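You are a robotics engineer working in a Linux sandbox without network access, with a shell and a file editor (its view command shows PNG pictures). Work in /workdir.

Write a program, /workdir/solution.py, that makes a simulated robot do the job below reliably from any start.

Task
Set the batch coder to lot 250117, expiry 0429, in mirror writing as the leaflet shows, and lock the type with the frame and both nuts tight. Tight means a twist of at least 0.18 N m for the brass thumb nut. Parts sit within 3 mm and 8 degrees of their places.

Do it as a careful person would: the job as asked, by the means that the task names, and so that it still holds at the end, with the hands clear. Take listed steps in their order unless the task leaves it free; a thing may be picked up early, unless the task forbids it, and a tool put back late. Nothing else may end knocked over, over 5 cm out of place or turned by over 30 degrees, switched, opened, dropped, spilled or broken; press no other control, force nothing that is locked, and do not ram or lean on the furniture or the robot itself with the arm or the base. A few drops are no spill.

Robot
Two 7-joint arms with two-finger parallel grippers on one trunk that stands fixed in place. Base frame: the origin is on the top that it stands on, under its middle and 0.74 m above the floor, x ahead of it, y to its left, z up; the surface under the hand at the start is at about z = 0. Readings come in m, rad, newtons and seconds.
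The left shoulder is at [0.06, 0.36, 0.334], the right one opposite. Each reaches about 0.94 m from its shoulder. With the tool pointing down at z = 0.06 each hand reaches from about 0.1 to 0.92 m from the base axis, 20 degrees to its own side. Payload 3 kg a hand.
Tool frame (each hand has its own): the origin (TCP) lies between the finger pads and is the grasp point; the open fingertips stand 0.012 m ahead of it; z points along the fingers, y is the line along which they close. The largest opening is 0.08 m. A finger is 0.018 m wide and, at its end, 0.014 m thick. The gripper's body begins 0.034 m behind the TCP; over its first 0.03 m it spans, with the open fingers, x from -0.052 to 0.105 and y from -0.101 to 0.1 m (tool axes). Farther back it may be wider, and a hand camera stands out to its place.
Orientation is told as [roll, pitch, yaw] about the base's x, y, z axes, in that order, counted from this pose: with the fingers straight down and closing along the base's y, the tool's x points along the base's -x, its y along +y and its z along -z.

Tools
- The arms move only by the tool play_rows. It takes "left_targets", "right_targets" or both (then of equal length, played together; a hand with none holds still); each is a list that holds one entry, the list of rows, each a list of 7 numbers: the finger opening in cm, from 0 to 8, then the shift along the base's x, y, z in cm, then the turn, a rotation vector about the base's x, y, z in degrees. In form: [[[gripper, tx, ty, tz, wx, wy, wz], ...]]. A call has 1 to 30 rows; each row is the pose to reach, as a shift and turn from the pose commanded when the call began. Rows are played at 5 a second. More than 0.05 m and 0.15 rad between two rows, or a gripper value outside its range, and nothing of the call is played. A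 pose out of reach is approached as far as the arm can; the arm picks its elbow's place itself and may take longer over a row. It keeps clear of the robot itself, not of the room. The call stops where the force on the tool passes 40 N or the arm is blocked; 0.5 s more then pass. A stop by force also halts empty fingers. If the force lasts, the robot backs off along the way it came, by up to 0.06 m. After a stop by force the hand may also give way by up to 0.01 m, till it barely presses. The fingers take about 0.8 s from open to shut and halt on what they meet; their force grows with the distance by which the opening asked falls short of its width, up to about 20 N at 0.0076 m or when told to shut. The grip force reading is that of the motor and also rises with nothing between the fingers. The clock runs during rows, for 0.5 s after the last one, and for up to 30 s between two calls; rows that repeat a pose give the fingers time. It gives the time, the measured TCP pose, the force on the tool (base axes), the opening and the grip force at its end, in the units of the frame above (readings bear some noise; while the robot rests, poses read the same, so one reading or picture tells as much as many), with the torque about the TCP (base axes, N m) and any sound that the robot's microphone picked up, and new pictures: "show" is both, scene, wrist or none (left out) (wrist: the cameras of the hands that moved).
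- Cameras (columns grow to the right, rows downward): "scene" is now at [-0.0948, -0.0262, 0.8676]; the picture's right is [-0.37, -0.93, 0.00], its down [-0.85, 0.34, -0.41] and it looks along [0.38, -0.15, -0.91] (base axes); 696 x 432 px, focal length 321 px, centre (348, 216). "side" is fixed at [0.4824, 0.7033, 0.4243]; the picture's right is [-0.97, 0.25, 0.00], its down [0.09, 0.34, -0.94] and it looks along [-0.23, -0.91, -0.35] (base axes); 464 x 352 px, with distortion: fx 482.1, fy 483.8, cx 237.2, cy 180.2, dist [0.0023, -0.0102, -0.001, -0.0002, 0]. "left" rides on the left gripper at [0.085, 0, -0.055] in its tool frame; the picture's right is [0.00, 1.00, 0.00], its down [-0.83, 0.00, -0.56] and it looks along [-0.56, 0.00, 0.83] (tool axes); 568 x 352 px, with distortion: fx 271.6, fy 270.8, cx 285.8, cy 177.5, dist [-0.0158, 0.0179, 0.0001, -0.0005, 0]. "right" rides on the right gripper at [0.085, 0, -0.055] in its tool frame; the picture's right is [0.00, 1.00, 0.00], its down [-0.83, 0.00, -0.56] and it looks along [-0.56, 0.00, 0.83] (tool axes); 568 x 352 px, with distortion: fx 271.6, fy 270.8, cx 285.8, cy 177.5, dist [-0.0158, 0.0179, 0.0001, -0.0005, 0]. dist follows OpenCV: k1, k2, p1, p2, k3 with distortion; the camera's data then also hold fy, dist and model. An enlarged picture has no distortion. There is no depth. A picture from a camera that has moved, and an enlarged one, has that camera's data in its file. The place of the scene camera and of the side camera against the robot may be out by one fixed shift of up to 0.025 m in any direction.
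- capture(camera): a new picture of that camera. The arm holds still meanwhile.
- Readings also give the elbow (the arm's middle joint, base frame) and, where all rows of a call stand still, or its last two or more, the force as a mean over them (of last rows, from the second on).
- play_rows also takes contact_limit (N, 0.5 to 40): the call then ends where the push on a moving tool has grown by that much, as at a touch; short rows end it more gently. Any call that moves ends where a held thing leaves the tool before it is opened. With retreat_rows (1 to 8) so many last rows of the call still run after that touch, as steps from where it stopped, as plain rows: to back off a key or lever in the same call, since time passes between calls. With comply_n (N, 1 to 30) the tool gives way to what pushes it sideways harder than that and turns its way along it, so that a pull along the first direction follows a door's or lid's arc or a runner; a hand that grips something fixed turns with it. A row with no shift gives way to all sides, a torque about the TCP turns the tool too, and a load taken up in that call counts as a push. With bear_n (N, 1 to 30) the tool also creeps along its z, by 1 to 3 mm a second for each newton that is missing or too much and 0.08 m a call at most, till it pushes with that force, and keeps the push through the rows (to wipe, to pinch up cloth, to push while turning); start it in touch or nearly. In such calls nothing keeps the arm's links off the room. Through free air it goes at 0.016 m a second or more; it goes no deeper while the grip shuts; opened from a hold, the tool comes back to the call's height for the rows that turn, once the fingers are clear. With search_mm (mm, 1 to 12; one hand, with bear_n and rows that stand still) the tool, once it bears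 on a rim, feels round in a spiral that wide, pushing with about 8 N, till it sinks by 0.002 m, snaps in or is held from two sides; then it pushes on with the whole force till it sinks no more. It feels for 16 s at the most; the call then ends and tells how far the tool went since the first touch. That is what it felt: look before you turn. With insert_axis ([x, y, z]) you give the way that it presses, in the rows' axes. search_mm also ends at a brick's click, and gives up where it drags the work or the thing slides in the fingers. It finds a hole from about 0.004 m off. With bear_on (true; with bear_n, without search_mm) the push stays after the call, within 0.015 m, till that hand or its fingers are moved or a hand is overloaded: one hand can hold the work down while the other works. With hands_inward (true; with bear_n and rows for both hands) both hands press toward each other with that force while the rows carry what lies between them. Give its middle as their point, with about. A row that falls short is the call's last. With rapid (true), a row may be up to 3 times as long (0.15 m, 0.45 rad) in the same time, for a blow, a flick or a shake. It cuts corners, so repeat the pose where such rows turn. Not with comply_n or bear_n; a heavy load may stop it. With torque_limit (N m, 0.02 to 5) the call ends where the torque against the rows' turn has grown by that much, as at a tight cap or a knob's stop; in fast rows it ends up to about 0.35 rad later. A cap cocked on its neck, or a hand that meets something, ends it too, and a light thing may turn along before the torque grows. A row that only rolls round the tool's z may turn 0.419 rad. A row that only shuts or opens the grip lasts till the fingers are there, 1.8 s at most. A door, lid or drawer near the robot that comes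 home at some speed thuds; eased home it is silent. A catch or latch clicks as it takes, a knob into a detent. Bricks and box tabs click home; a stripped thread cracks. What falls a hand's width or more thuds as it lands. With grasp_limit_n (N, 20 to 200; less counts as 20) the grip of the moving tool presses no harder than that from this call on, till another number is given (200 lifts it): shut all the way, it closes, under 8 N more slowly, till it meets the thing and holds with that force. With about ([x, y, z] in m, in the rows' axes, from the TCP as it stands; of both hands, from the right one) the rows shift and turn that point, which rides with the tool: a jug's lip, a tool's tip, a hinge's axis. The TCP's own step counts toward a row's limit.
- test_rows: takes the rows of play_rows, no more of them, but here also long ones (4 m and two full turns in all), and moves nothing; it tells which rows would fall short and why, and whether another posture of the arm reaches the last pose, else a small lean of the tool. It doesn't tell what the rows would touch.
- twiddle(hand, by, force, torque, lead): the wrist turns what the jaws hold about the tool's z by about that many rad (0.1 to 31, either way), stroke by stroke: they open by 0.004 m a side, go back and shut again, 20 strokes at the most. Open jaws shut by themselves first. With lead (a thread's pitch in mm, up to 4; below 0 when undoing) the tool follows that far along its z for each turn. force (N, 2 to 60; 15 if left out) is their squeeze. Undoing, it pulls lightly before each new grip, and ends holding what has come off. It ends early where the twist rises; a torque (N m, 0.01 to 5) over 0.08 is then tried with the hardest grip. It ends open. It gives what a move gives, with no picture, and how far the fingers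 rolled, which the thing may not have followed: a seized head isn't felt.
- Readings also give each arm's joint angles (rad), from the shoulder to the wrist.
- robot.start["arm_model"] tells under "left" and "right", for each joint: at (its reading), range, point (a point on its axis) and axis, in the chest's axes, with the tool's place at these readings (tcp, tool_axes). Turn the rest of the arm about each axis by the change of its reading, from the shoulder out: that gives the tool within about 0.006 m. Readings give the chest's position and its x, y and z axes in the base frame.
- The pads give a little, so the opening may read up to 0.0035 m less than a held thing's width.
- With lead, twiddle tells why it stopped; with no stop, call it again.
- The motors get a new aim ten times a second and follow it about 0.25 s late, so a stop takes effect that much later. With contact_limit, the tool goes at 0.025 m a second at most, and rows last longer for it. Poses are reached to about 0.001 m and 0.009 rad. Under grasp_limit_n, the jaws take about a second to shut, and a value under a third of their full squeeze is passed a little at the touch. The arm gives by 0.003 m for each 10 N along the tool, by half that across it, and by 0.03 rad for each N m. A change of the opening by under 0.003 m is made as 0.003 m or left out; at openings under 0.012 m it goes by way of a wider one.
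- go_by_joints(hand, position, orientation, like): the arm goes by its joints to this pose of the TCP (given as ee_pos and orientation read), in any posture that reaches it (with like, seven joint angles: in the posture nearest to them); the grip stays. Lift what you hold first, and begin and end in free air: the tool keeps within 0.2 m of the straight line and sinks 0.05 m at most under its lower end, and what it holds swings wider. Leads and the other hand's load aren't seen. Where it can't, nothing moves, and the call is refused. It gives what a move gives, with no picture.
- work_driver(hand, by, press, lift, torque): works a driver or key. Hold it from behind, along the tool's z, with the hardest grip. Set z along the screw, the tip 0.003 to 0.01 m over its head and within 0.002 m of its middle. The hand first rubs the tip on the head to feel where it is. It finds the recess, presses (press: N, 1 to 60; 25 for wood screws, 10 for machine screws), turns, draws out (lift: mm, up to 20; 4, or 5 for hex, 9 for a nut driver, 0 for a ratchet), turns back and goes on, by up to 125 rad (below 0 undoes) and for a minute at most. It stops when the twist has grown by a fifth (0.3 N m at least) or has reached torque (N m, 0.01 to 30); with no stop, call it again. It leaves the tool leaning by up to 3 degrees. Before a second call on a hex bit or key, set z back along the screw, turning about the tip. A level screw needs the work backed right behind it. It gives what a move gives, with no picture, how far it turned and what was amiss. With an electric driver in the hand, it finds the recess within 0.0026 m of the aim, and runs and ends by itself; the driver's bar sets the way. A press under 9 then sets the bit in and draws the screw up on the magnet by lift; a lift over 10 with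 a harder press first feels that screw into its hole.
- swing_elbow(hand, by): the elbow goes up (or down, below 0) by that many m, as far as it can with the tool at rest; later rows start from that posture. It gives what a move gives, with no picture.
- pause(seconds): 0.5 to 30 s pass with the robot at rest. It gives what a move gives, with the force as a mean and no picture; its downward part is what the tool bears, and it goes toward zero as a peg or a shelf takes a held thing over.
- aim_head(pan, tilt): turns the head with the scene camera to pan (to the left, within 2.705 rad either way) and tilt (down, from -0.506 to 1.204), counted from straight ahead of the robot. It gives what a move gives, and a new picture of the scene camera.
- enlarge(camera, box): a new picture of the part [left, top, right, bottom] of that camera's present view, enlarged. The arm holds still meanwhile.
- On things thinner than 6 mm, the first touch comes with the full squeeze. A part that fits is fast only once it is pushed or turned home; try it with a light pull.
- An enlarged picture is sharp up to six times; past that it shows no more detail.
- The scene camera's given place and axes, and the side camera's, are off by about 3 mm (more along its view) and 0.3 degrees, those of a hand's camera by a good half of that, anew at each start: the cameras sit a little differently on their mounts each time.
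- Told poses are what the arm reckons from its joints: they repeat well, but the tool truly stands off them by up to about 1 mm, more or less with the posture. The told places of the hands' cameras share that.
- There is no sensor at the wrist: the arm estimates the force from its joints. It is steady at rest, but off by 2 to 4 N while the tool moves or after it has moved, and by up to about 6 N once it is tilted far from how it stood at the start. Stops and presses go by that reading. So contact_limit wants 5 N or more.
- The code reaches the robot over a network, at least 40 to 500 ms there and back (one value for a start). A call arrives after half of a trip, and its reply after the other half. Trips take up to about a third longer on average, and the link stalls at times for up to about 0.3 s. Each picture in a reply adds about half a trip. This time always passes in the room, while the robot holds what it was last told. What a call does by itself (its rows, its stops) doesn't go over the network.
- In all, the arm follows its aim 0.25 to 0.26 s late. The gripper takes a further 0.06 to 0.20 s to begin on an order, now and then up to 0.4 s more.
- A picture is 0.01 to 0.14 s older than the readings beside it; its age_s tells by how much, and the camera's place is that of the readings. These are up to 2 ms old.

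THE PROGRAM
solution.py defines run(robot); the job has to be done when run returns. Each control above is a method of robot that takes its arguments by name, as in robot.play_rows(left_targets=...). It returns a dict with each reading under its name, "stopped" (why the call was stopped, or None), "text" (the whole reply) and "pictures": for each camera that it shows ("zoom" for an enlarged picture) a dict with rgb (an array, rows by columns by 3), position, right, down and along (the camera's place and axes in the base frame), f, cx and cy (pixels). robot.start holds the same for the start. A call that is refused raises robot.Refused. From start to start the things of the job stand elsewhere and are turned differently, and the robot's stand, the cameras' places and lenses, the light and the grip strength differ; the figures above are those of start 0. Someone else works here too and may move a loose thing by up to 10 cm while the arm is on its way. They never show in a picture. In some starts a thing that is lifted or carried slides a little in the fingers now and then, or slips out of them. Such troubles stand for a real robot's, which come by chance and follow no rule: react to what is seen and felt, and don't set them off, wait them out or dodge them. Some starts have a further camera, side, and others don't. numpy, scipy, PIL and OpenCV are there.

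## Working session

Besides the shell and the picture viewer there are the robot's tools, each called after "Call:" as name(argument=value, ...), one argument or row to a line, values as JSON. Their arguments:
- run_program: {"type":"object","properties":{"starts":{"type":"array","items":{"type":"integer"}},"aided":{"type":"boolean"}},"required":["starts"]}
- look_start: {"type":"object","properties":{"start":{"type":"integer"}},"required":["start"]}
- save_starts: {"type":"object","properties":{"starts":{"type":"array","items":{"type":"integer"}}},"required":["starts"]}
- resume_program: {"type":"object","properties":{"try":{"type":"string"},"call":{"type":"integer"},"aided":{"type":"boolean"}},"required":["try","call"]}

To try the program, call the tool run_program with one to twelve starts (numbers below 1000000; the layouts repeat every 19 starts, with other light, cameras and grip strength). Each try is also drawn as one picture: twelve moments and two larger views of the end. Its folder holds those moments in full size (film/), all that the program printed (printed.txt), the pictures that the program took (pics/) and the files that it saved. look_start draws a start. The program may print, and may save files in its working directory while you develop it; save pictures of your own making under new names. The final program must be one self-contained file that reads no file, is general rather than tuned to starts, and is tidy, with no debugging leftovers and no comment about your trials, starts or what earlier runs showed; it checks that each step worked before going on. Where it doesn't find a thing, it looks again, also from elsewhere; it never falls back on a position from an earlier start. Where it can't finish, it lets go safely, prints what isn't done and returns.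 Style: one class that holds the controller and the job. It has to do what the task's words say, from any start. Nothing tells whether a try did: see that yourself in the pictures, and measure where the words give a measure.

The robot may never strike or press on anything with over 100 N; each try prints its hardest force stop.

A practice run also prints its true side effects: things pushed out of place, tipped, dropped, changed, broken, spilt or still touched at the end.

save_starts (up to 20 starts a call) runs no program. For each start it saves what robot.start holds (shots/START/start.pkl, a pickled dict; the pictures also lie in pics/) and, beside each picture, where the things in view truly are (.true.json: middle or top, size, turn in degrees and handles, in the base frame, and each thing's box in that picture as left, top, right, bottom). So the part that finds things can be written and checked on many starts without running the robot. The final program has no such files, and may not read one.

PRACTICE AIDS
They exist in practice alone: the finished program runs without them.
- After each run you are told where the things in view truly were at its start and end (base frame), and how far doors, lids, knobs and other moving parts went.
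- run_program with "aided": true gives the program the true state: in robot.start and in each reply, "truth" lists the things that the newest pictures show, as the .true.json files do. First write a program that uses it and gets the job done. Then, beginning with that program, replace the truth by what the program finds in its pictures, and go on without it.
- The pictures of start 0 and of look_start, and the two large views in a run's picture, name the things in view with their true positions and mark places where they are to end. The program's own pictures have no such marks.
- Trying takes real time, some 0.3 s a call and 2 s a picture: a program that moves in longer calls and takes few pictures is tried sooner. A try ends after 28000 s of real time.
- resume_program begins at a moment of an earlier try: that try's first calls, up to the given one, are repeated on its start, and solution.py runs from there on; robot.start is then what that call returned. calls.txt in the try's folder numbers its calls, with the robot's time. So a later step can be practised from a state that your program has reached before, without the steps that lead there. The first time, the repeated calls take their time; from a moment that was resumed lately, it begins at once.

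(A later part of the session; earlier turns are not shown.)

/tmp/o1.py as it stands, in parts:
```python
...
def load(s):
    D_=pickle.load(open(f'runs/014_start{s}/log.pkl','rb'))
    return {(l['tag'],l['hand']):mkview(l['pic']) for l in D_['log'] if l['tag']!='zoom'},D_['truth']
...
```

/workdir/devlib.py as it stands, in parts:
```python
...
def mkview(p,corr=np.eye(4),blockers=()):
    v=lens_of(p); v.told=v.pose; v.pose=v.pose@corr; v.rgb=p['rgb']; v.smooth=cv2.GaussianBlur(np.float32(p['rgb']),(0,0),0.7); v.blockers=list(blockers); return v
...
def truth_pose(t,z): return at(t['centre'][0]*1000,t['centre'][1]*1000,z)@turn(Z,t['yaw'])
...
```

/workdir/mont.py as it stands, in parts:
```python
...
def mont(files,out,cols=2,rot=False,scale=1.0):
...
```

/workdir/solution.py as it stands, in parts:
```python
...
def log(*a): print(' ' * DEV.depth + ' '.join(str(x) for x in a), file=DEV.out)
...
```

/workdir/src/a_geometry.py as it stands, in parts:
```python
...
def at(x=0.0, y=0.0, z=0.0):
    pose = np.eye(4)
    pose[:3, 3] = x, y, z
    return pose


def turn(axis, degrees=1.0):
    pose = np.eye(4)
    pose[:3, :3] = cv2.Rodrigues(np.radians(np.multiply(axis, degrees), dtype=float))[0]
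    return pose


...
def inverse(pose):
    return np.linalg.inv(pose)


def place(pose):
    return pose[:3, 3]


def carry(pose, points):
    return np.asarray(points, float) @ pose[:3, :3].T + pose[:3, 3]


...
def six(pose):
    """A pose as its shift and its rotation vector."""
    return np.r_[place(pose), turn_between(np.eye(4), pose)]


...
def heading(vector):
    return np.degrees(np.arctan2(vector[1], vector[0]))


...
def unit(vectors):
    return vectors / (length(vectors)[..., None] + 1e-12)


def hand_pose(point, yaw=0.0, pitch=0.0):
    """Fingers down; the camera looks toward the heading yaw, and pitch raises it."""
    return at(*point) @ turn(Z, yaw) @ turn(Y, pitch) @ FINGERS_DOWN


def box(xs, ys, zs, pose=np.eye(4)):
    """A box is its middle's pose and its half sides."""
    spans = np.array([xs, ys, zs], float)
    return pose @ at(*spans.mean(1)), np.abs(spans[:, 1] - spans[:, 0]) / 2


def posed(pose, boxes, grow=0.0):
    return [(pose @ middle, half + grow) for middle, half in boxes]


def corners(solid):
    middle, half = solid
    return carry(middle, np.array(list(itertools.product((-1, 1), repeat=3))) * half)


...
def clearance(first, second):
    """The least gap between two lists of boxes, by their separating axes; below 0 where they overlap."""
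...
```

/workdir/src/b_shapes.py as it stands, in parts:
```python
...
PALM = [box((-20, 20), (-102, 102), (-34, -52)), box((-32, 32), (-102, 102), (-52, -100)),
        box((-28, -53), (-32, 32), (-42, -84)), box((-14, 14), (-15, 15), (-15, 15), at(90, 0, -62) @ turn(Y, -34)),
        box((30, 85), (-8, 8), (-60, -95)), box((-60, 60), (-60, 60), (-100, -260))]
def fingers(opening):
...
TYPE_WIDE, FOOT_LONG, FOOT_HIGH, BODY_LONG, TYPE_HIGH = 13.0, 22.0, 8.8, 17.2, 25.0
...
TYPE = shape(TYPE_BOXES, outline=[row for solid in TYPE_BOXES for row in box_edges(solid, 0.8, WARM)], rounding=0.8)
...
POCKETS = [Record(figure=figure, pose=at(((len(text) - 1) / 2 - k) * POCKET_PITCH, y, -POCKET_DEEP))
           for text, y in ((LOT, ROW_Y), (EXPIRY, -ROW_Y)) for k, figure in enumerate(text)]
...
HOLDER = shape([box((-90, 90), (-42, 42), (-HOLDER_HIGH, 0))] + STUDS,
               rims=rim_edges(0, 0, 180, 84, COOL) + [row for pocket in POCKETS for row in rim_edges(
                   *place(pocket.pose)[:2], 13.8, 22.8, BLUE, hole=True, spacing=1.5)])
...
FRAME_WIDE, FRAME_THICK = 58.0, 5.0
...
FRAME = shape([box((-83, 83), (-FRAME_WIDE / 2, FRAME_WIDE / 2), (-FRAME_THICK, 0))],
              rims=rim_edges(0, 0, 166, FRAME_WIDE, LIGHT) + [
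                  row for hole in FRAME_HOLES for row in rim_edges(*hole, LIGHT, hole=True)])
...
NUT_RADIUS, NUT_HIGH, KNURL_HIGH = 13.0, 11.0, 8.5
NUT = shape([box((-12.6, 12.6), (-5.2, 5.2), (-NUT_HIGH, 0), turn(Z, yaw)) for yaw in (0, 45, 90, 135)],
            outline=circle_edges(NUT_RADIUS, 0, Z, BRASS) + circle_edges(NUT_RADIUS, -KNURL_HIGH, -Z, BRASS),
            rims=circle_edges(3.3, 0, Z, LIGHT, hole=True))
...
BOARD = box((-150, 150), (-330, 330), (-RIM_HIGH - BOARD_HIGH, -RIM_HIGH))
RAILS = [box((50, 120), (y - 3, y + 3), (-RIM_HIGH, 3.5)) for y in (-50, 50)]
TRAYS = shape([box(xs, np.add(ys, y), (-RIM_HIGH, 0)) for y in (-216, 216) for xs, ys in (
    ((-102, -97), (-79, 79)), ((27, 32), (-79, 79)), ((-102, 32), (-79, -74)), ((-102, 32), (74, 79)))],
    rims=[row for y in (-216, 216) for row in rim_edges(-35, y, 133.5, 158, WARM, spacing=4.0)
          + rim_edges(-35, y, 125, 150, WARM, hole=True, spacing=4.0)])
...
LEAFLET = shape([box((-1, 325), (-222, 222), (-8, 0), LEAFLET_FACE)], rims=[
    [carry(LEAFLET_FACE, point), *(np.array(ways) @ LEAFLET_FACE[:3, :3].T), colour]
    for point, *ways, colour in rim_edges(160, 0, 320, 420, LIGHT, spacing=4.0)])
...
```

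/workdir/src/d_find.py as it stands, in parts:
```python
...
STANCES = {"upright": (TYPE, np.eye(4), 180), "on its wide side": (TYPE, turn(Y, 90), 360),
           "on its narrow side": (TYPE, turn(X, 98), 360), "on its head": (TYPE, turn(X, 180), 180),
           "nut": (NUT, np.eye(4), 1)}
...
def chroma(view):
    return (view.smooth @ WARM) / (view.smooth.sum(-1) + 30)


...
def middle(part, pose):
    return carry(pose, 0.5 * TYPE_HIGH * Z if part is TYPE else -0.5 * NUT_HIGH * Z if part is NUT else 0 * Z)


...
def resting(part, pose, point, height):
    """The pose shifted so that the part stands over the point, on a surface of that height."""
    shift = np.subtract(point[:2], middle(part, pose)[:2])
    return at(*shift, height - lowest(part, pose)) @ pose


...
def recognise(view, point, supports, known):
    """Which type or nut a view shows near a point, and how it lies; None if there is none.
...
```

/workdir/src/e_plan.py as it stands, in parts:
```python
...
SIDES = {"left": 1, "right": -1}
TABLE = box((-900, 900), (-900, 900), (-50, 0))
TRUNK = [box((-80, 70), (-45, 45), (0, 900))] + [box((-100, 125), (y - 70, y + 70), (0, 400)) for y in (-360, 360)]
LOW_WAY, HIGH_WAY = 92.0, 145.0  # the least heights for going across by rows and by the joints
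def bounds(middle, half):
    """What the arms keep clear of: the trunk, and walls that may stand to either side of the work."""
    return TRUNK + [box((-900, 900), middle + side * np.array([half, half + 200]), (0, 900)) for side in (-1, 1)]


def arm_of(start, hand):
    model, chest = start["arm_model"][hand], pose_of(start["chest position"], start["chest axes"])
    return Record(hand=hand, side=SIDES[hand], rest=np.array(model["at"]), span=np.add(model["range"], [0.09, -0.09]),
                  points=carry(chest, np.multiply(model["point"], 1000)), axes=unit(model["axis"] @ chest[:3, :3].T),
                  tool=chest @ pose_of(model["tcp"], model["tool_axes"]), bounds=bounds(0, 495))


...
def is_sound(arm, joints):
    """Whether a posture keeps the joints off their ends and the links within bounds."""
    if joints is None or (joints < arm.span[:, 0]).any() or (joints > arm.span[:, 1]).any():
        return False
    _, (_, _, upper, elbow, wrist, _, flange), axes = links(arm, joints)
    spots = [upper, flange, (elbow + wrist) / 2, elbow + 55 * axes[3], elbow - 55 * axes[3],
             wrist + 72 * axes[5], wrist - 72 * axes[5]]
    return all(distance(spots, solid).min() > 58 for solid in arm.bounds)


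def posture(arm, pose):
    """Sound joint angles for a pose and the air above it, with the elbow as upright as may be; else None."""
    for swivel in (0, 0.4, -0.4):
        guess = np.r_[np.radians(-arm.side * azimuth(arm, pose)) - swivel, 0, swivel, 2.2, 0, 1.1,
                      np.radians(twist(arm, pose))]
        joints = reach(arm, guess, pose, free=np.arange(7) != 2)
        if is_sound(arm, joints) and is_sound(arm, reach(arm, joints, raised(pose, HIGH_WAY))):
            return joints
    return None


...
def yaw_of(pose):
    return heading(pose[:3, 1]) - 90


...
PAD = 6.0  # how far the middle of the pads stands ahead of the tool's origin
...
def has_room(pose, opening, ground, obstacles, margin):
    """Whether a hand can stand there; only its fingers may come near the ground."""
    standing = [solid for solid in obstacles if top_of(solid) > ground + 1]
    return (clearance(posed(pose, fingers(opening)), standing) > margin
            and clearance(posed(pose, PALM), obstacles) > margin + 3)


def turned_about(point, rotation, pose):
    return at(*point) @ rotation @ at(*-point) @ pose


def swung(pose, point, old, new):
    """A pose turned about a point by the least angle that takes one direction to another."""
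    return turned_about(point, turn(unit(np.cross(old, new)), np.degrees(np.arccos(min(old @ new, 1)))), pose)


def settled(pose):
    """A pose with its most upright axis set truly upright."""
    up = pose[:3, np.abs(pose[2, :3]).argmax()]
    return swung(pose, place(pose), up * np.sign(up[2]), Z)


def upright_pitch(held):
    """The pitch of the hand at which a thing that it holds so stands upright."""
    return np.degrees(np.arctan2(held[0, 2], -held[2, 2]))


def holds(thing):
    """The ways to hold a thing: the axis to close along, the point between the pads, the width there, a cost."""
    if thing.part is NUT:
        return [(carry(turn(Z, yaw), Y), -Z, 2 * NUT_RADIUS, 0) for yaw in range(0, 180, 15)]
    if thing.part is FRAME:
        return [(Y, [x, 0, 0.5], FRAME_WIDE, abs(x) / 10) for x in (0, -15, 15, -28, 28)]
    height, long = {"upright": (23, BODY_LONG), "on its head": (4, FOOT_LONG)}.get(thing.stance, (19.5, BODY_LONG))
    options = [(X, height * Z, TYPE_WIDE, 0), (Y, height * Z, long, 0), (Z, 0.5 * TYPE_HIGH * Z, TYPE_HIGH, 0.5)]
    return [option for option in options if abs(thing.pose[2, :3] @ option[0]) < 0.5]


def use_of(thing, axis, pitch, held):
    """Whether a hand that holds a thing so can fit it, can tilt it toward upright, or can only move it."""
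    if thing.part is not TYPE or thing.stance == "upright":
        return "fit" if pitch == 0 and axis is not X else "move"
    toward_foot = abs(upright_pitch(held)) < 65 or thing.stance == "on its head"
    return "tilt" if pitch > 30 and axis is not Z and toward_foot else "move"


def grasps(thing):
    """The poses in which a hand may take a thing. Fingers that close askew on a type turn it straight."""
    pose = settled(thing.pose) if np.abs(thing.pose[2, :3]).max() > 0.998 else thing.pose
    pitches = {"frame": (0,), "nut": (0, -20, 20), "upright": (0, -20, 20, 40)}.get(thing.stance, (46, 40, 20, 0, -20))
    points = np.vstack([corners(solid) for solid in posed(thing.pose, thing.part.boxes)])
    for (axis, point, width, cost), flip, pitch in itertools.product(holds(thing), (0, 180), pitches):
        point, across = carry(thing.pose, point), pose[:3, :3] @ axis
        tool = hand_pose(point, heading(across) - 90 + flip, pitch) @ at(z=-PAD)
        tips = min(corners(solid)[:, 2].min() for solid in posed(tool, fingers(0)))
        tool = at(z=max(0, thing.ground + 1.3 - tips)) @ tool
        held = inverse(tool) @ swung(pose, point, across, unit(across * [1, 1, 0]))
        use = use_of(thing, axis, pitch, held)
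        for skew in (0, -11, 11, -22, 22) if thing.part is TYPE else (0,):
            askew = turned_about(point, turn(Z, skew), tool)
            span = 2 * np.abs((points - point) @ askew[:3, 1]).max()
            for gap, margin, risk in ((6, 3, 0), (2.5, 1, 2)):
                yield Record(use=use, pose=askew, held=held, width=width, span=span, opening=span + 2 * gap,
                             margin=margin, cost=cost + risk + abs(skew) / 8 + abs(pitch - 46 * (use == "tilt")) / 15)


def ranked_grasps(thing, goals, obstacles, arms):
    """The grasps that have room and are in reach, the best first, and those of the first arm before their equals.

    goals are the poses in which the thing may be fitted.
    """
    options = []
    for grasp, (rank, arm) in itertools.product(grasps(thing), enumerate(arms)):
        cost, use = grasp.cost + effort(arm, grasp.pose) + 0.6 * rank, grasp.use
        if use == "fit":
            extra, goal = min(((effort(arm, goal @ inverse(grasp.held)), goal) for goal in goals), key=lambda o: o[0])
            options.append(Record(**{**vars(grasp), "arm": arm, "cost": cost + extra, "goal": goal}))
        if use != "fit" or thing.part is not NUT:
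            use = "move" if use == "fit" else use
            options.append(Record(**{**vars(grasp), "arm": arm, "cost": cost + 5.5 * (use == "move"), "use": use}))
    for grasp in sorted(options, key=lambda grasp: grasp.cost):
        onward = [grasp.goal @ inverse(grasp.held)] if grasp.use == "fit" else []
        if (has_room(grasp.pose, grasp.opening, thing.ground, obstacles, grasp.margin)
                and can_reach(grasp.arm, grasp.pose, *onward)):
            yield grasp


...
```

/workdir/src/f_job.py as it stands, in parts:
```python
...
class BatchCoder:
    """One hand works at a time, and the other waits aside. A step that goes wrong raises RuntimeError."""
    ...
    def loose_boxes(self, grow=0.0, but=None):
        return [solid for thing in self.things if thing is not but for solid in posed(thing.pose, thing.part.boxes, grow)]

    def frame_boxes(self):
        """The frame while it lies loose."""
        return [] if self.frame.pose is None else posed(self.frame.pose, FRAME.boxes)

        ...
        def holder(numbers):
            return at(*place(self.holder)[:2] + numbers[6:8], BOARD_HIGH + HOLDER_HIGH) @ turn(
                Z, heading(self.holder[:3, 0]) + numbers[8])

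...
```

```bash
cd /workdir && ls runs/018_start14 runs/018_start14/film runs/017_start14/film; cat mont.py; cat x1.py
```

```text
runs/017_start14/film:
00_0s.png
01_21s.png
02_33s.png
03_53s.png
04_74s.png
05_92s.png
06_106s.png
07_129s.png
08_156s.png
09_186s.png
10_207s.png
11_241s.png

runs/018_start14:
calls.txt
film
film.png
joints.pkl
log.txt
pics
printed.txt
solution.py
views.pkl

runs/018_start14/film:
00_0s.png
01_5s.png
02_11s.png
03_11s.png
04_18s.png
05_24s.png
06_29s.png
07_36s.png
08_41s.png
09_41s.png
10_47s.png
11_50s.png
import sys, cv2, numpy as np
def mont(files,out,cols=2,rot=False,scale=1.0):
    ims=[cv2.imread(f) if isinstance(f,str) else f for f in files]
    if rot: ims=[i[::-1,::-1] for i in ims]
    ims=[cv2.resize(np.ascontiguousarray(i),None,fx=scale,fy=scale,interpolation=cv2.INTER_CUBIC if scale>1 else cv2.INTER_AREA) for i in ims]
    H=max(i.shape[0] for i in ims); W=max(i.shape[1] for i in ims)
    rows=(len(ims)+cols-1)//cols
    o=np.zeros((rows*H,cols*W,3),np.uint8)
    for k,i in enumerate(ims):
        o[k//cols*H:k//cols*H+i.shape[0],k%cols*W:k%cols*W+i.shape[1]]=i
        if isinstance(files[k],str): cv2.putText(o,files[k].split('/')[-1][:-4],(k%cols*W+3,k//cols*H+14),0,0.5,(0,255,255),1)
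    cv2.imwrite(out,o)
if __name__=='__main__':
    a=sys.argv[1:]
    mont(a[4:],a[0],int(a[1]),a[2]=='r',float(a[3]))
import sys; sys.path.insert(0,'/tmp')
import arm
def exp(self):
    rng=np.random.default_rng(1); m=arm.model('left')
    self.park(); self.hand='left'; self.aim=self.pose(); self.park()
    for k in range(14):
        pose=hand_pose((450,310,510)) if k%2 else hand_pose((rng.uniform(350,470),rng.uniform(-150,300),rng.uniform(200,300)),rng.uniform(-150,20),0)
        az=azimuth('left',pose); q=np.array([-np.radians(az),-.2,0,2.2,0,1.1,np.radians(twist('left',pose))])
        for p in steps(arm.fk(m,q)[0],pose): q=arm.step(m,q,p)
        self.readings=self.robot.go_by_joints(hand='left',position=(place(pose)/1000).tolist(),orientation=[0,0,float(np.radians(wrap(yaw_of(pose))))],like=q.tolist()); self.aim=self.pose()
        log('like',q,'got',np.array(self.readings['left_joint angles']),(arm.fk(m,q)[1][3]-np.array(self.readings['left_elbow'])*1000).round())
    for by in (-0.01,0.02,-0.02,-0.02,0.01,0.01,0.3,-0.005,0.3,0.3):
        self.readings=self.robot.swing_elbow(hand='left',by=by); log('swing',by,np.array(self.readings['left_joint angles']),self.readings['left_elbow'],self.readings['t'])
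BatchCoder.run=exp
```

```bash
cd /workdir && python3 mont.py v/m.png 2 n 1 runs/018_start14/film/0{1,4,6}*.png runs/017_start14/film/08*.png && python3 -c "
import cv2;print(cv2.imread('v/m.png').shape)"
```

```text
(800, 1280, 3)
```

View /workdir/v/m.png

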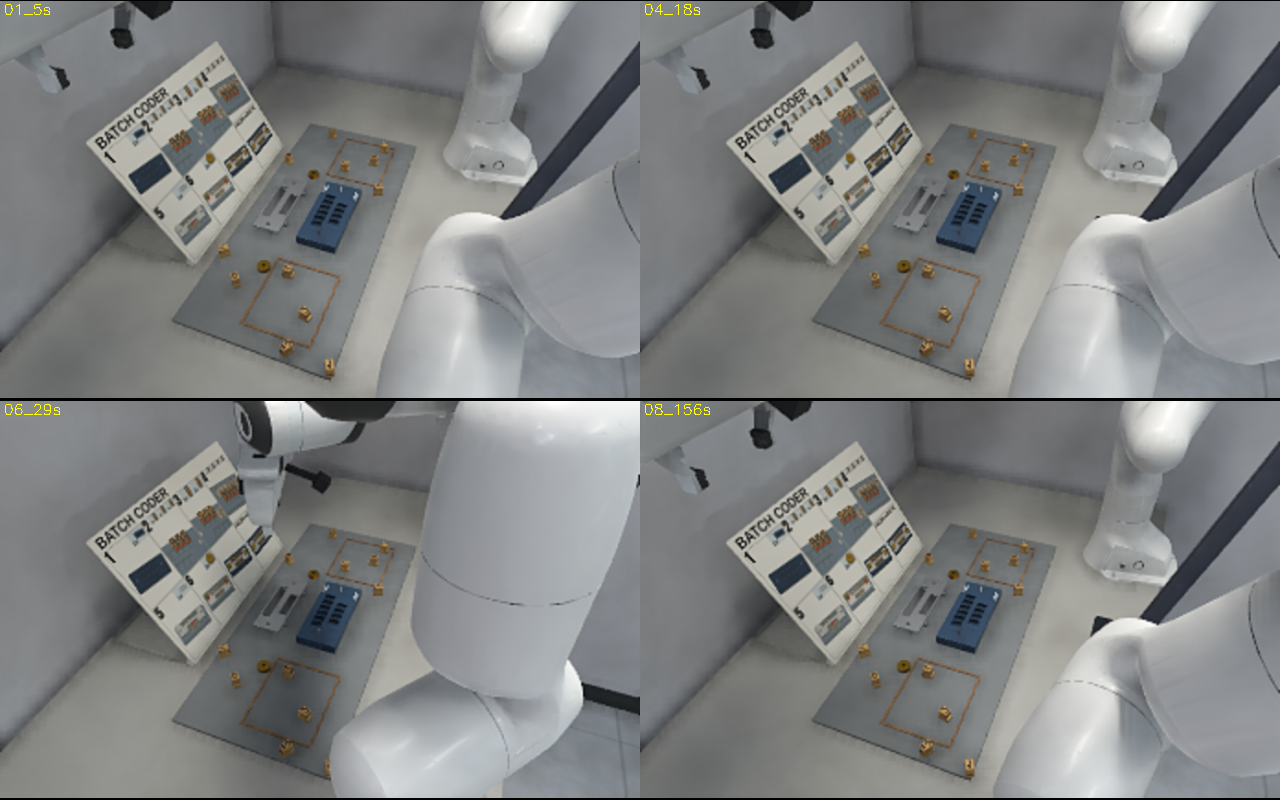

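```bash
cd /workdir && python3 - <<'E'
p='src/e_plan.py'; s=open(p).read()
s=s.replace("""             wrist + 72 * axes[5], wrist - 72 * axes[5]]""","""             wrist + 72 * arm.side * axes[5], wrist - 20 * arm.side * axes[5]]""")
s=s.replace("for swivel in (0, 0.4, -0.4):","for swivel in (0, 0.4, -0.4, 0.8):")
s=s.replace("TRUNK = [box((-80, 70), (-45, 45), (0, 900))] + [box((-100, 125), (y - 70, y + 70), (0, 400)) for y in (-360, 360)]",
"TRUNK = [box((-80, 50), (-45, 45), (0, 900))] + [box((-100, 125), (y - 70, y + 70), (0, 400)) for y in (-360, 360)]")
open(p,'w').write(s)
E
cat > /tmp/t_plan.py <<'E'
import sys,time; sys.path.insert(0,'/workdir')
from devlib import *
def layout(s,rng):
    st=pickle.load(open(f'/workdir/shots/{s}/start.pkl','rb')); seen={}
    for f in sorted(glob.glob(f'/workdir/shots/{s}/pics/*.true.json')):
        for t in json.load(open(f))['things']: seen[(t['name'],tuple(t['centre']))]=t
    T=list(seen.values()); g=lambda n:[t for t in T if t['name'].startswith(n)]
    job=BatchCoder.__new__(BatchCoder); job.things=[]; job.fitted=[]
    h=g('blue')[0]; f=g('lockin')[0]; l=g('coder l')[0]
    job.holder=truth_pose(h,32); fp=truth_pose(f,21); job.frame=Record(part=FRAME,stance='frame',pose=fp,ground=8,figure=None,looks=0)
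    job.board=at(place(fp)[0]-85,place(fp)[1],12.5); job.leaflet=at(l['centre'][0]*1000-99,l['centre'][1]*1000,0)
    for t in g('figure')+g('brass'):
        c=np.array(t['centre'])*1000; nut=t['name'].startswith('brass')
        stance='nut' if nut else 'upright' if t['tilt']<20 else 'on its wide side' if t['tilt']<94 else 'on its narrow side'
        part,tilt,_=STANCES[stance]; ground=8 if c[2]>(12 if stance!='upright' else 17) else 0
        pose=resting(part,turn(Z,t['yaw']+(rng.uniform(0,360) if rng else 0))@tilt,c,ground)
        job.things.append(Record(part=part,stance=stance,pose=pose,ground=ground,figure=None,score=1,looks=0))
    job.arms={h:arm_of(st,h) for h in SIDES}
    for a in job.arms.values(): a.bounds=bounds(job.board[1,3],590)
    return job
if __name__=='__main__':
  rng=np.random.default_rng(int(sys.argv[1])) if len(sys.argv)>1 else None
  for s in range(19):
    job=layout(s,rng); out=[]; t0=time.time(); obst=lambda but:([TABLE]+job.arms['left'].bounds+posed(job.board,[BOARD,*RAILS,*TRAYS.boxes])+posed(job.leaflet,LEAFLET.boxes,2)+posed(job.holder,HOLDER.boxes)+job.loose_boxes(but=but)+(job.frame_boxes() if but is not job.frame else []))
    for k,t in enumerate(job.things+[job.frame]):
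        goals=[job.holder@POCKETS[k%10].pose] if t.part is TYPE else [job.holder@at(z=6)] if t.part is FRAME else [job.holder@at(69,0,17)@turn(Z,y) for y in range(0,360,30)]
        g=next(ranked_grasps(t,goals,obst(t),list(job.arms.values())),None)
        c=middle(t.part,t.pose)
        if g is None: out.append('NONE %s(%d,%d)'%(t.stance[-9:],*c[:2]))
        elif g.use=='move' or g.cost>4: out.append('%s %s(%d,%d) %s p%d c%.1f'%(g.use,t.stance[-9:],*c[:2],g.arm.hand[0],upright_pitch(inverse(g.pose)),g.cost))
    print(s,'%.1fs'%(time.time()-t0),'; '.join(out))
E
python3 /tmp/t_plan.py
```

```text
0 0.5s fit upright(345,145) r p0 c5.7; move wide side(183,104) r p0 c8.7; NONE wide side(188,-282); fit upright(285,-285) l p0 c4.1; move frame(435,-70) l p0 c6.0
1 0.9s fit upright(351,388) r p0 c6.8; NONE wide side(464,102); NONE wide side(463,235); move upright(177,357) r p-20 c9.8; NONE wide side(287,-269)
2 0.4s fit upright(466,209) r p0 c4.6; move wide side(278,434) r p-20 c13.6; fit upright(140,-187) l p0 c4.5
3 0.4s move upright(395,137) l p0 c5.5; move upright(122,54) r p-20 c7.8
4 0.3s move upright(211,295) r p0 c8.1; move upright(491,-5) l p0 c5.5
5 0.3s fit upright(428,85) l p0 c4.9; fit upright(227,-224) l p0 c5.6; fit upright(195,130) r p0 c4.4; fit upright(225,-320) l p0 c5.5
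6 0.5s NONE wide side(514,67); fit upright(463,189) r p0 c5.1; move upright(206,278) r p0 c8.0; move upright(219,-176) l p0 c6.7
7 0.4s fit upright(223,156) r p0 c6.1; move upright(211,325) r p0 c8.3
8 0.4s fit upright(308,394) r p0 c5.4; tilt rrow side(175,156) r p40 c4.8; fit upright(211,224) r p0 c4.3; move upright(490,-94) r p0 c6.1; move wide side(264,-279) l p0 c7.9
9 0.7s move upright(498,-5) l p20 c6.9; move wide side(290,231) r p0 c10.9; NONE rrow side(516,-169); NONE wide side(187,-335)
10 0.3s move wide side(169,185) r p0 c7.4; move upright(217,-304) l p0 c7.5
11 0.3s move upright(490,191) l p0 c5.5
12 0.3s 
13 0.3s move upright(212,314) r p0 c8.2; fit upright(227,354) r p0 c4.5; move upright(230,-191) l p0 c6.8
14 0.3s fit upright(283,293) r p0 c4.1; move upright(483,-168) r p0 c6.1
15 0.3s fit upright(345,-189) l p0 c4.1; fit frame(435,-20) l p0 c5.8
16 0.3s move upright(405,44) l p0 c5.5; move upright(217,-380) l p0 c8.0; move wide side(183,-191) l p0 c8.6
17 0.5s fit upright(385,313) r p0 c5.4; move upright(167,244) r p-20 c9.0; move rrow side(109,72) r p0 c6.6; NONE nut(316,202)
18 0.4s fit upright(203,-94) l p0 c4.1
```

```bash
cd /workdir && cat runs/014_start1/solution.py | tail -60 | cut -c1-170; python3 - <<'E'
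import pickle
d=pickle.load(open('/workdir/runs/014_start1/log.pkl','rb')); print(type(d),len(d)); x=d[0] if isinstance(d,list) else d
print(type(x), x.keys() if hasattr(x,'keys') else [type(a) for a in x])
E
ls /tmp/*.py
```

```text
import sys; sys.path.insert(0,'/workdir')
from devlib import *
def run(robot):
    d=D(robot); log=[]; truth={}
    def note(T):
        for t in T or []: truth[(t['name'],tuple(t['centre']))]=t
    note(robot.start['truth'])
    def both(targets):
        rows={}
        P={h:d.pose(h) for h in targets}
        n=int(max(max(np.ceil(length(place(T)-place(P[h]))/40),np.ceil(length(turn_between(P[h],T))/8)) for h,T in targets.items()))
        for h,T in targets.items():
            dd=(place(T)-place(P[h]))/10; w=turn_between(P[h],T)
            rows[h+'_targets']=[[[8.0,*map(float,dd*k/n),*map(float,w*k/n)] for k in range(1,n+1)]]
        d.st=robot.play_rows(**rows)
        for h in targets: d.brief(h); d.p(d.st[h+'_joint angles'],d.st[h+'_elbow'])
    done=set()
    for tag,(x,y,z,pitch) in (('A',(430,170,280,25)),('B',(340,230,270,38))):
        both({'left':hand_pose((x,y,z),0,pitch),'right':hand_pose((x,-y,z),0,pitch)})
        for h in ('left','right'):
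            r=robot.enlarge(camera=h,box=[0,0,568,352]); note(r['truth']); p=r['pictures']['zoom']
            log.append(dict(tag=tag,hand=h,pic=p,pose=d.pose(h))); v=mkview(p)
            for key,t in list(truth.items()):
                if not ('figure' in t['name'] or 'nut' in t['name']): continue
                c=np.array(t['centre'])*1000; u=project(v,c)
                if not (25<u[0]<543 and 25<u[1]<245) or (c[1]>0)!=(h=='left') or (key in done and t['tilt']<3): continue
                done.add(key); half=np.array([47,29]); u=np.clip(u,half,[568-47,352-29])
                r=robot.enlarge(camera=h,box=[int(round(q)) for q in np.r_[u-half,u+half]])
                log.append(dict(tag='zoom',hand=h,pic=r['pictures']['zoom'],thing=t,pose=d.pose(h)))
    pickle.dump(dict(log=log,truth=list(truth.values()),start={k:v for k,v in robot.start.items() if k!='pictures'}),open('log.pkl','wb'))
<class 'dict'> 3
<class 'dict'> dict_keys(['log', 'truth', 'start'])
/tmp/arm.py
/tmp/dims.py
/tmp/dims2.py
/tmp/fp.py
/tmp/lst.py
/tmp/lst2.py
/tmp/m.py
/tmp/n1.py
/tmp/n2.py
/tmp/o1.py
/tmp/t1.py
/tmp/t2.py
/tmp/t3.py
/tmp/t4.py
/tmp/t5.py
/tmp/t_arm.py
/tmp/t_plan.py
/tmp/top.py
```

```bash
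cd /workdir && cat > /tmp/real_lying.py <<'E'
import sys; sys.path.insert(0,'/workdir'); sys.path.insert(0,'/tmp')
from devlib import *
from t_plan import layout
R={}
for s in (0,1,2,6,8,9,10,16,17):
    d=pickle.load(open(f'/workdir/runs/014_start{s}/log.pkl','rb')); job=layout(s,None)
    wide=[mkview(e['pic']) for e in d['log'] if e['tag']!='zoom']
    for e in d['log']:
        if e['tag']=='zoom' and e['thing']['tilt']>20:
            v=mkview(e['pic']); v.tint=np.median(chroma(wide[0 if e['hand']=='left' else 1])); c=np.array(e['thing']['centre'])*1000
            t=recognise(v,c+[0,0,3],[posed(job.board,[BOARD])[0],TABLE],posed(job.board,TRAYS.boxes,2))
            if t: R[(s,*np.rint(c[:2]).astype(int).tolist())]=(t.stance,t.pose)
            print(s,c,e['thing']['yaw'],e['thing']['tilt'],t and (t.stance,round(heading(t.pose[:3,2])),round(t.score,2),middle(TYPE,t.pose)))
pickle.dump(R,open('/tmp/lying.pkl','wb'))
E
python3 /tmp/real_lying.py
```

```text
0 [183. 104.   7.] -80.0 90 ('on its wide side', 154, np.float64(1.42), array([185.75, 103.63,   5.91]))
0 [ 188. -282.    7.] 95.0 90 ('on its wide side', 95, np.float64(1.31), array([ 189.63, -286.32,    5.17]))
1 [464. 102.   7.] 5.0 90 ('on its wide side', 1, np.float64(1.46), array([463.6 ,  97.3 ,   7.19]))
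1 [463. 235.   7.] 177.0 90 ('on its wide side', -1, np.float64(1.34), array([462.99, 231.06,   6.67]))
1 [ 287. -269.    7.] 41.0 90 ('on its wide side', -131, np.float64(1.46), array([ 286.83, -268.06,    5.89]))
1 [ 287. -269.    7.] 41.0 90 ('on its wide side', -131, np.float64(1.41), array([ 286.76, -268.44,    5.8 ]))
2 [278. 434.   7.] -139.0 90 ('on its wide side', 41, np.float64(1.46), array([277.24, 436.23,   7.37]))
2 [278. 434.   7.] -139.0 90 ('on its wide side', 41, np.float64(1.46), array([277.76, 435.89,   7.34]))
2 [161.  67.   7.] -24.0 90 ('on its wide side', -174, np.float64(1.46), array([161.43,  67.74,   7.24]))
6 [514.  67.   7.] 129.0 90 ('on its wide side', 4, np.float64(1.39), array([515.54,  68.6 ,   6.31]))
8 [ 264. -279.    7.] 179.0 90 ('on its wide side', -66, np.float64(1.45), array([ 263.72, -280.27,    5.56]))
8 [175. 156.  10.] -86.0 98 ('on its narrow side', -177, np.float64(1.45), array([175.53, 154.65,  11.46]))
8 [ 264. -279.    7.] 179.0 90 ('on its wide side', -66, np.float64(1.44), array([ 263.02, -281.06,    6.12]))
9 [290. 231.   7.] -144.0 90 ('on its wide side', 98, np.float64(1.44), array([289.97, 227.52,   5.94]))
9 [ 516. -169.   10.] -88.0 98 ('on its narrow side', 2, np.float64(1.35), array([ 511.72, -169.28,    9.57]))
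9 [290. 231.   7.] -144.0 90 ('on its wide side', 98, np.float64(1.45), array([289.8 , 227.27,   6.76]))
9 [ 187. -335.    7.] -1.0 90 ('on its wide side', -177, np.float64(1.29), array([ 184.96, -335.26,    6.11]))Traceback (most recent call last):
  File "/tmp/real_lying.py", line 6, in <module>
    d=pickle.load(open(f'/workdir/runs/014_start{s}/log.pkl','rb')); job=layout(s,None)
                  ~~~~^^^^^^^^^^^^^^^^^^^^^^^^^^^^^^^^^^^^^^^^^^^^
FileNotFoundError: [Errno 2] No such file or directory: '/workdir/runs/014_start10/log.pkl'
```

```bash
cd /workdir && sed -i 's/for s in (0,1,2,6,8,9,10,16,17)/for s in (0,1,2,6,8,9,16,17)/' /tmp/real_lying.py && python3 /tmp/real_lying.py | tail -3 && python3 - <<'E'
s=open('/tmp/t_plan.py').read()
s=s.replace("        job.things.append(","        key=(s,*np.rint(c[:2]).astype(int).tolist())\n        if key in LY and not rng: stance,pose=LY[key]; pose=resting(part,pose,c,ground)\n        job.things.append(")
s=s.replace("def layout","LY=pickle.load(open('/tmp/lying.pkl','rb'))\ndef layout")
s=s.replace("out.append('NONE %s(%d,%d)'%(t.stance[-9:],*c[:2]))","G=list(grasps(t)); out.append('NONE %s(%d,%d) room %s'%(t.stance[-9:],*c[:2],sorted({(round(yaw_of(g.pose))%360,round(upright_pitch(inverse(g.pose)))) for g in G if has_room(g.pose,g.opening,t.ground,obst(t),g.margin)})[::3]))")
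s=s.replace("g.use=='move' or g.cost>4","g.use=='move' or g.cost>6")
open('/tmp/t_plan.py','w').write(s)
E
python3 /tmp/t_plan.py
```

```text
9 [ 187. -335.    7.] -1.0 90 ('on its wide side', -177, np.float64(1.29), array([ 184.96, -335.26,    6.11]))
16 [ 183. -191.    7.] 102.0 90 ('on its wide side', 139, np.float64(1.44), array([ 180.06, -190.67,    6.76]))
17 [109.  72.  10.] 92.0 98 ('on its narrow side', -179, np.float64(1.45), array([109.82,  70.57,  11.7 ]))
0 0.6s NONE wide side(188,-282) room []; move frame(435,-70) l p0 c6.0
1 1.0s fit upright(351,388) r p0 c6.8; NONE wide side(464,102) room []; NONE wide side(463,235) room []; move upright(177,357) r p-20 c9.8; move wide side(287,-269) l p0 c10.1
2 0.4s move wide side(161,67) r p0 c6.5
3 0.4s move upright(395,137) l p0 c5.5; move upright(122,54) r p-20 c7.8
4 0.3s move upright(211,295) r p0 c8.1; move upright(491,-5) l p0 c5.5
5 0.3s 
6 0.6s NONE wide side(514,67) room []; move upright(206,278) r p0 c8.0; move upright(219,-176) l p0 c6.7
7 0.4s fit upright(223,156) r p0 c6.1; move upright(211,325) r p0 c8.3
8 0.5s move upright(490,-94) r p0 c6.1; move wide side(264,-279) l p0 c7.4
9 0.6s move upright(498,-5) l p20 c6.9; NONE rrow side(516,-169) room []; move wide side(187,-335) l p-20 c9.1
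10 0.3s move wide side(169,185) r p0 c7.4; move upright(217,-304) l p0 c7.5
11 0.3s move upright(490,191) l p0 c5.5
12 0.3s 
13 0.4s move upright(212,314) r p0 c8.2; move upright(230,-191) l p0 c6.8
14 0.4s move upright(483,-168) r p0 c6.1
15 0.3s 
16 0.4s move upright(405,44) l p0 c5.5; move upright(217,-380) l p0 c8.0; tilt wide side(183,-191) l p39 c6.4
17 0.6s move upright(167,244) r p-20 c9.0; move rrow side(109,72) r p20 c7.9; NONE nut(316,202) room []
18 0.4s 
```

```bash
cd /workdir && python3 - <<'E'
p='src/e_plan.py'; s=open(p).read()
a=s.index("def holds(thing):"); b=s.index("def ranked_grasps")
s=s[:a]+'''def holds(thing):
    """The ways to hold a thing: the axis to close along, the point between the pads, the width there, a cost."""
    if thing.part is NUT:
        return [(carry(turn(Z, yaw), Y), height * Z, 2 * NUT_RADIUS, cost)
                for yaw in range(0, 180, 15) for height, cost in ((-1, 0), (1, 1.5))]
    if thing.part is FRAME:
        return [(Y, [x, 0, 0.5], FRAME_WIDE, abs(x) / 10) for x in (0, -15, 15, -28, 28)]
    if thing.stance in ("upright", "on its head"):
        height, long = (23, BODY_LONG) if thing.stance == "upright" else (4, FOOT_LONG)
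        return [(X, height * Z, TYPE_WIDE, 0), (Y, height * Z, long, 0)]
    axis, other = (Y, X) if thing.stance == "on its wide side" else (X, Y)
    neck, foot = (BODY_LONG, FOOT_LONG) if axis is Y else (TYPE_WIDE, TYPE_WIDE)
    options = [(axis, 19.5 * Z, neck, 0), (axis, 12 * Z, foot, 2), (axis, 6 * Z, foot, 2.5), (axis, 1 * Z, foot, 3.5)]
    options += [(Z, 0.5 * TYPE_HIGH * Z + aside * axis, TYPE_HIGH, 0.5 + abs(aside) / 3) for aside in (0, -6, 6)]
    upward = other * np.sign(thing.pose[2, :3] @ other)
    return options + [(axis, point + 5.5 * upward, width, cost + 3) for axis, point, width, cost in options]


def use_of(thing, axis, point, pitch, held):
    """Whether a hand that holds a thing so can fit it, can tilt it toward upright, or can only move it."""
    if thing.part is not TYPE or thing.stance == "upright":
        return "fit" if pitch == 0 and axis is not X else "move"
    by_its_top = point[2] > 15 and abs(upright_pitch(held)) < 65 or thing.stance == "on its head"
    return "tilt" if pitch > 30 and by_its_top else "move"


def grasps(thing):
    """The poses in which a hand may take a thing. Fingers that close askew on a type turn it straight."""
    pose = settled(thing.pose) if np.abs(thing.pose[2, :3]).max() > 0.998 else thing.pose
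    pitches = {"frame": (0,), "nut": (0, -20, 20), "upright": (0, -20, 20, 40)}.get(thing.stance, (46, 40, 20, 0, -20))
    outline = np.vstack([corners(solid) for solid in posed(thing.pose, thing.part.boxes)])
    for (axis, spot, width, cost), flip, pitch in itertools.product(holds(thing), (0, 180), pitches):
        point, across = carry(thing.pose, spot), pose[:3, :3] @ axis
        tool = hand_pose(point, heading(across) - 90 + flip, pitch) @ at(z=-PAD)
        tips = min(corners(solid)[:, 2].min() for solid in posed(tool, fingers(0)[:2]))
        tool = at(z=max(0, thing.ground + 1.3 - tips)) @ tool
        held = inverse(tool) @ swung(pose, point, across, unit(across * [1, 1, 0]))
        use = use_of(thing, axis, spot, pitch, held)
        for skew in (0, -11, 11, -22, 22) if thing.part is TYPE else (0,):
            askew = turned_about(point, turn(Z, skew), tool)
            span = 2 * np.abs((outline - point) @ askew[:3, 1]).max()
            for gap, margin, risk in ((6, 3, 0), (2.5, 1, 2)):
                yield Record(use=use, pose=askew, held=held, width=width, span=span, opening=span + 2 * gap,
                             margin=margin, cost=cost + risk + abs(skew) / 8 + abs(pitch - 46 * (use == "tilt")) / 15)


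'''+s[b:]
s=s.replace("for swivel in (0, 0.4, -0.4, 0.8):","for swivel in (0, 0.4, -0.4, 0.8, -0.8):")
s=s.replace("""        if use != "fit" or thing.part is not NUT:
            use = "move" if use == "fit" else use
            options.append(Record(**{**vars(grasp), "arm": arm, "cost": cost + 5.5 * (use == "move"), "use": use}))
""","""        use = "move" if use == "fit" else use
        detour = 0 if use == "tilt" else 5.5 if thing.part is TYPE else 15
        options.append(Record(**{**vars(grasp), "arm": arm, "cost": cost + detour, "use": use}))
""")
open(p,'w').write(s)
E
python3 /tmp/t_plan.py
```

```text
0 1.1s move wide side(188,-282) l p-19 c17.6; fit frame(435,-70) r p0 c6.8
1 1.5s fit upright(351,388) r p0 c6.8; move wide side(464,102) l p-19 c13.8; move wide side(463,235) l p-20 c12.7; move upright(177,357) r p-20 c9.8; move wide side(287,-269) l p0 c10.1
2 0.6s move wide side(161,67) r p0 c6.5
3 0.4s move upright(395,137) l p0 c5.5; move upright(122,54) r p-20 c7.8
4 0.4s move upright(211,295) r p0 c8.1; move upright(491,-5) l p0 c5.5
5 0.4s 
6 2.4s NONE wide side(514,67) room []; move upright(206,278) r p0 c8.0; move upright(219,-176) l p0 c6.7
7 0.4s fit upright(223,156) r p0 c6.1; move upright(211,325) r p0 c8.3
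8 0.8s move upright(490,-94) r p0 c6.1; move wide side(264,-279) l p0 c7.4
9 1.2s move upright(498,-5) l p20 c6.9; move rrow side(516,-169) r p-19 c14.4; move wide side(187,-335) l p-20 c9.1
10 0.5s move wide side(169,185) r p0 c7.4; move upright(217,-304) l p0 c7.5
11 0.4s move upright(490,191) l p0 c5.5
12 0.4s 
13 0.4s move upright(212,314) r p0 c8.2; move upright(230,-191) l p0 c6.8
14 0.5s move upright(483,-168) r p0 c6.1
15 0.5s 
16 0.5s move upright(405,44) l p0 c5.5; move upright(217,-380) l p0 c8.0; tilt wide side(183,-191) l p39 c6.4
17 0.6s move upright(167,244) r p-20 c9.0; move rrow side(109,72) r p20 c7.9
18 0.5s 
```

```bash
cd /workdir && cat > /tmp/t_gap.py <<'E'
import sys; sys.path.insert(0,'/workdir'); sys.path.insert(0,'/tmp')
from devlib import *
from t_plan import layout
job=layout(6,None); t=[t for t in job.things if t.stance.startswith('on')][0]
print(six(t.pose),middle(TYPE,t.pose),job.board[:3,3],job.leaflet[:3,3])
O=dict(board=posed(job.board,[BOARD,*RAILS]),leaf=posed(job.leaflet,LEAFLET.boxes,2),frame=job.frame_boxes(),loose=job.loose_boxes(but=t))
R=[]
for g in grasps(t):
    if g.margin==1:
        f={k:round(clearance(posed(g.pose,fingers(g.opening)),v),1) for k,v in O.items()}; p={k:round(clearance(posed(g.pose,PALM),v),1) for k,v in O.items()}
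        R.append((min(min(f.values()),min(p.values())-3),place(g.pose).round(1),round(yaw_of(g.pose)),round(upright_pitch(inverse(g.pose))),g.opening,list(f.values()),list(p.values())))
for r in sorted(R,key=lambda r:-r[0])[:6]: print(*r)
E
python3 /tmp/t_gap.py | sed 's/np.float64//g'; python3 - <<'E'
import pickle,sys,cv2,numpy as np
sys.path.insert(0,'/workdir')
from mont import mont
ims=[]
for s in (6,1,9,0):
    d=pickle.load(open(f'/workdir/runs/014_start{s}/log.pkl','rb'))
    for e in d['log']:
        if e['tag']=='zoom' and e['thing']['tilt']>20 and (e['thing']['centre'][0]>.45 or e['thing']['centre'][1]<-.28 and e['thing']['centre'][0]<.2): ims.append(e['pic']['rgb'][:,:,::-1])
mont(ims,'/workdir/v/m.png',3,True,0.6); print(len(ims))
E
```

```text
[501.53  66.07   6.58  -3.62  89.99   3.05] [514.    67.     6.57] [350.   80.   12.5] [526.  80.   0.]
0.8 [511.5  66.8  17.7] 4 -20 27.149372430923478 [(3.2), (0.8), (29.8), (21.8)] [(12.2), (19.4), (4.0), (19.5)]
-0.3 [511.5  67.2  17.7] -7 -20 31.325876563142604 [(1.9), (-0.3), (28.0), (17.7)] [(17.0), (18.4), (4.0), (22.6)]
-1.8 [505.5  66.4  17.7] 4 -20 27.14940593535187 [(-1.8), (5.7), (24.1), (21.8)] [(11.8), (24.2), (4.0), (17.6)]
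-1.8 [505.5  66.8  17.7] -7 -20 29.146881089967238 [(-1.8), (4.6), (22.5), (18.8)] [(17.0), (23.2), (4.0), (20.1)]
-1.8 [505.5  66.4  17.7] -176 20 27.14940593535187 [(-1.8), (5.7), (24.1), (21.8)] [(23.0), (2.6), (18.0), (17.6)]
-1.8 [505.5  66.8  17.7] -187 20 29.146881089967238 [(-1.8), (4.6), (22.5), (18.8)] [(23.0), (2.4), (18.0), (20.1)]
6
```

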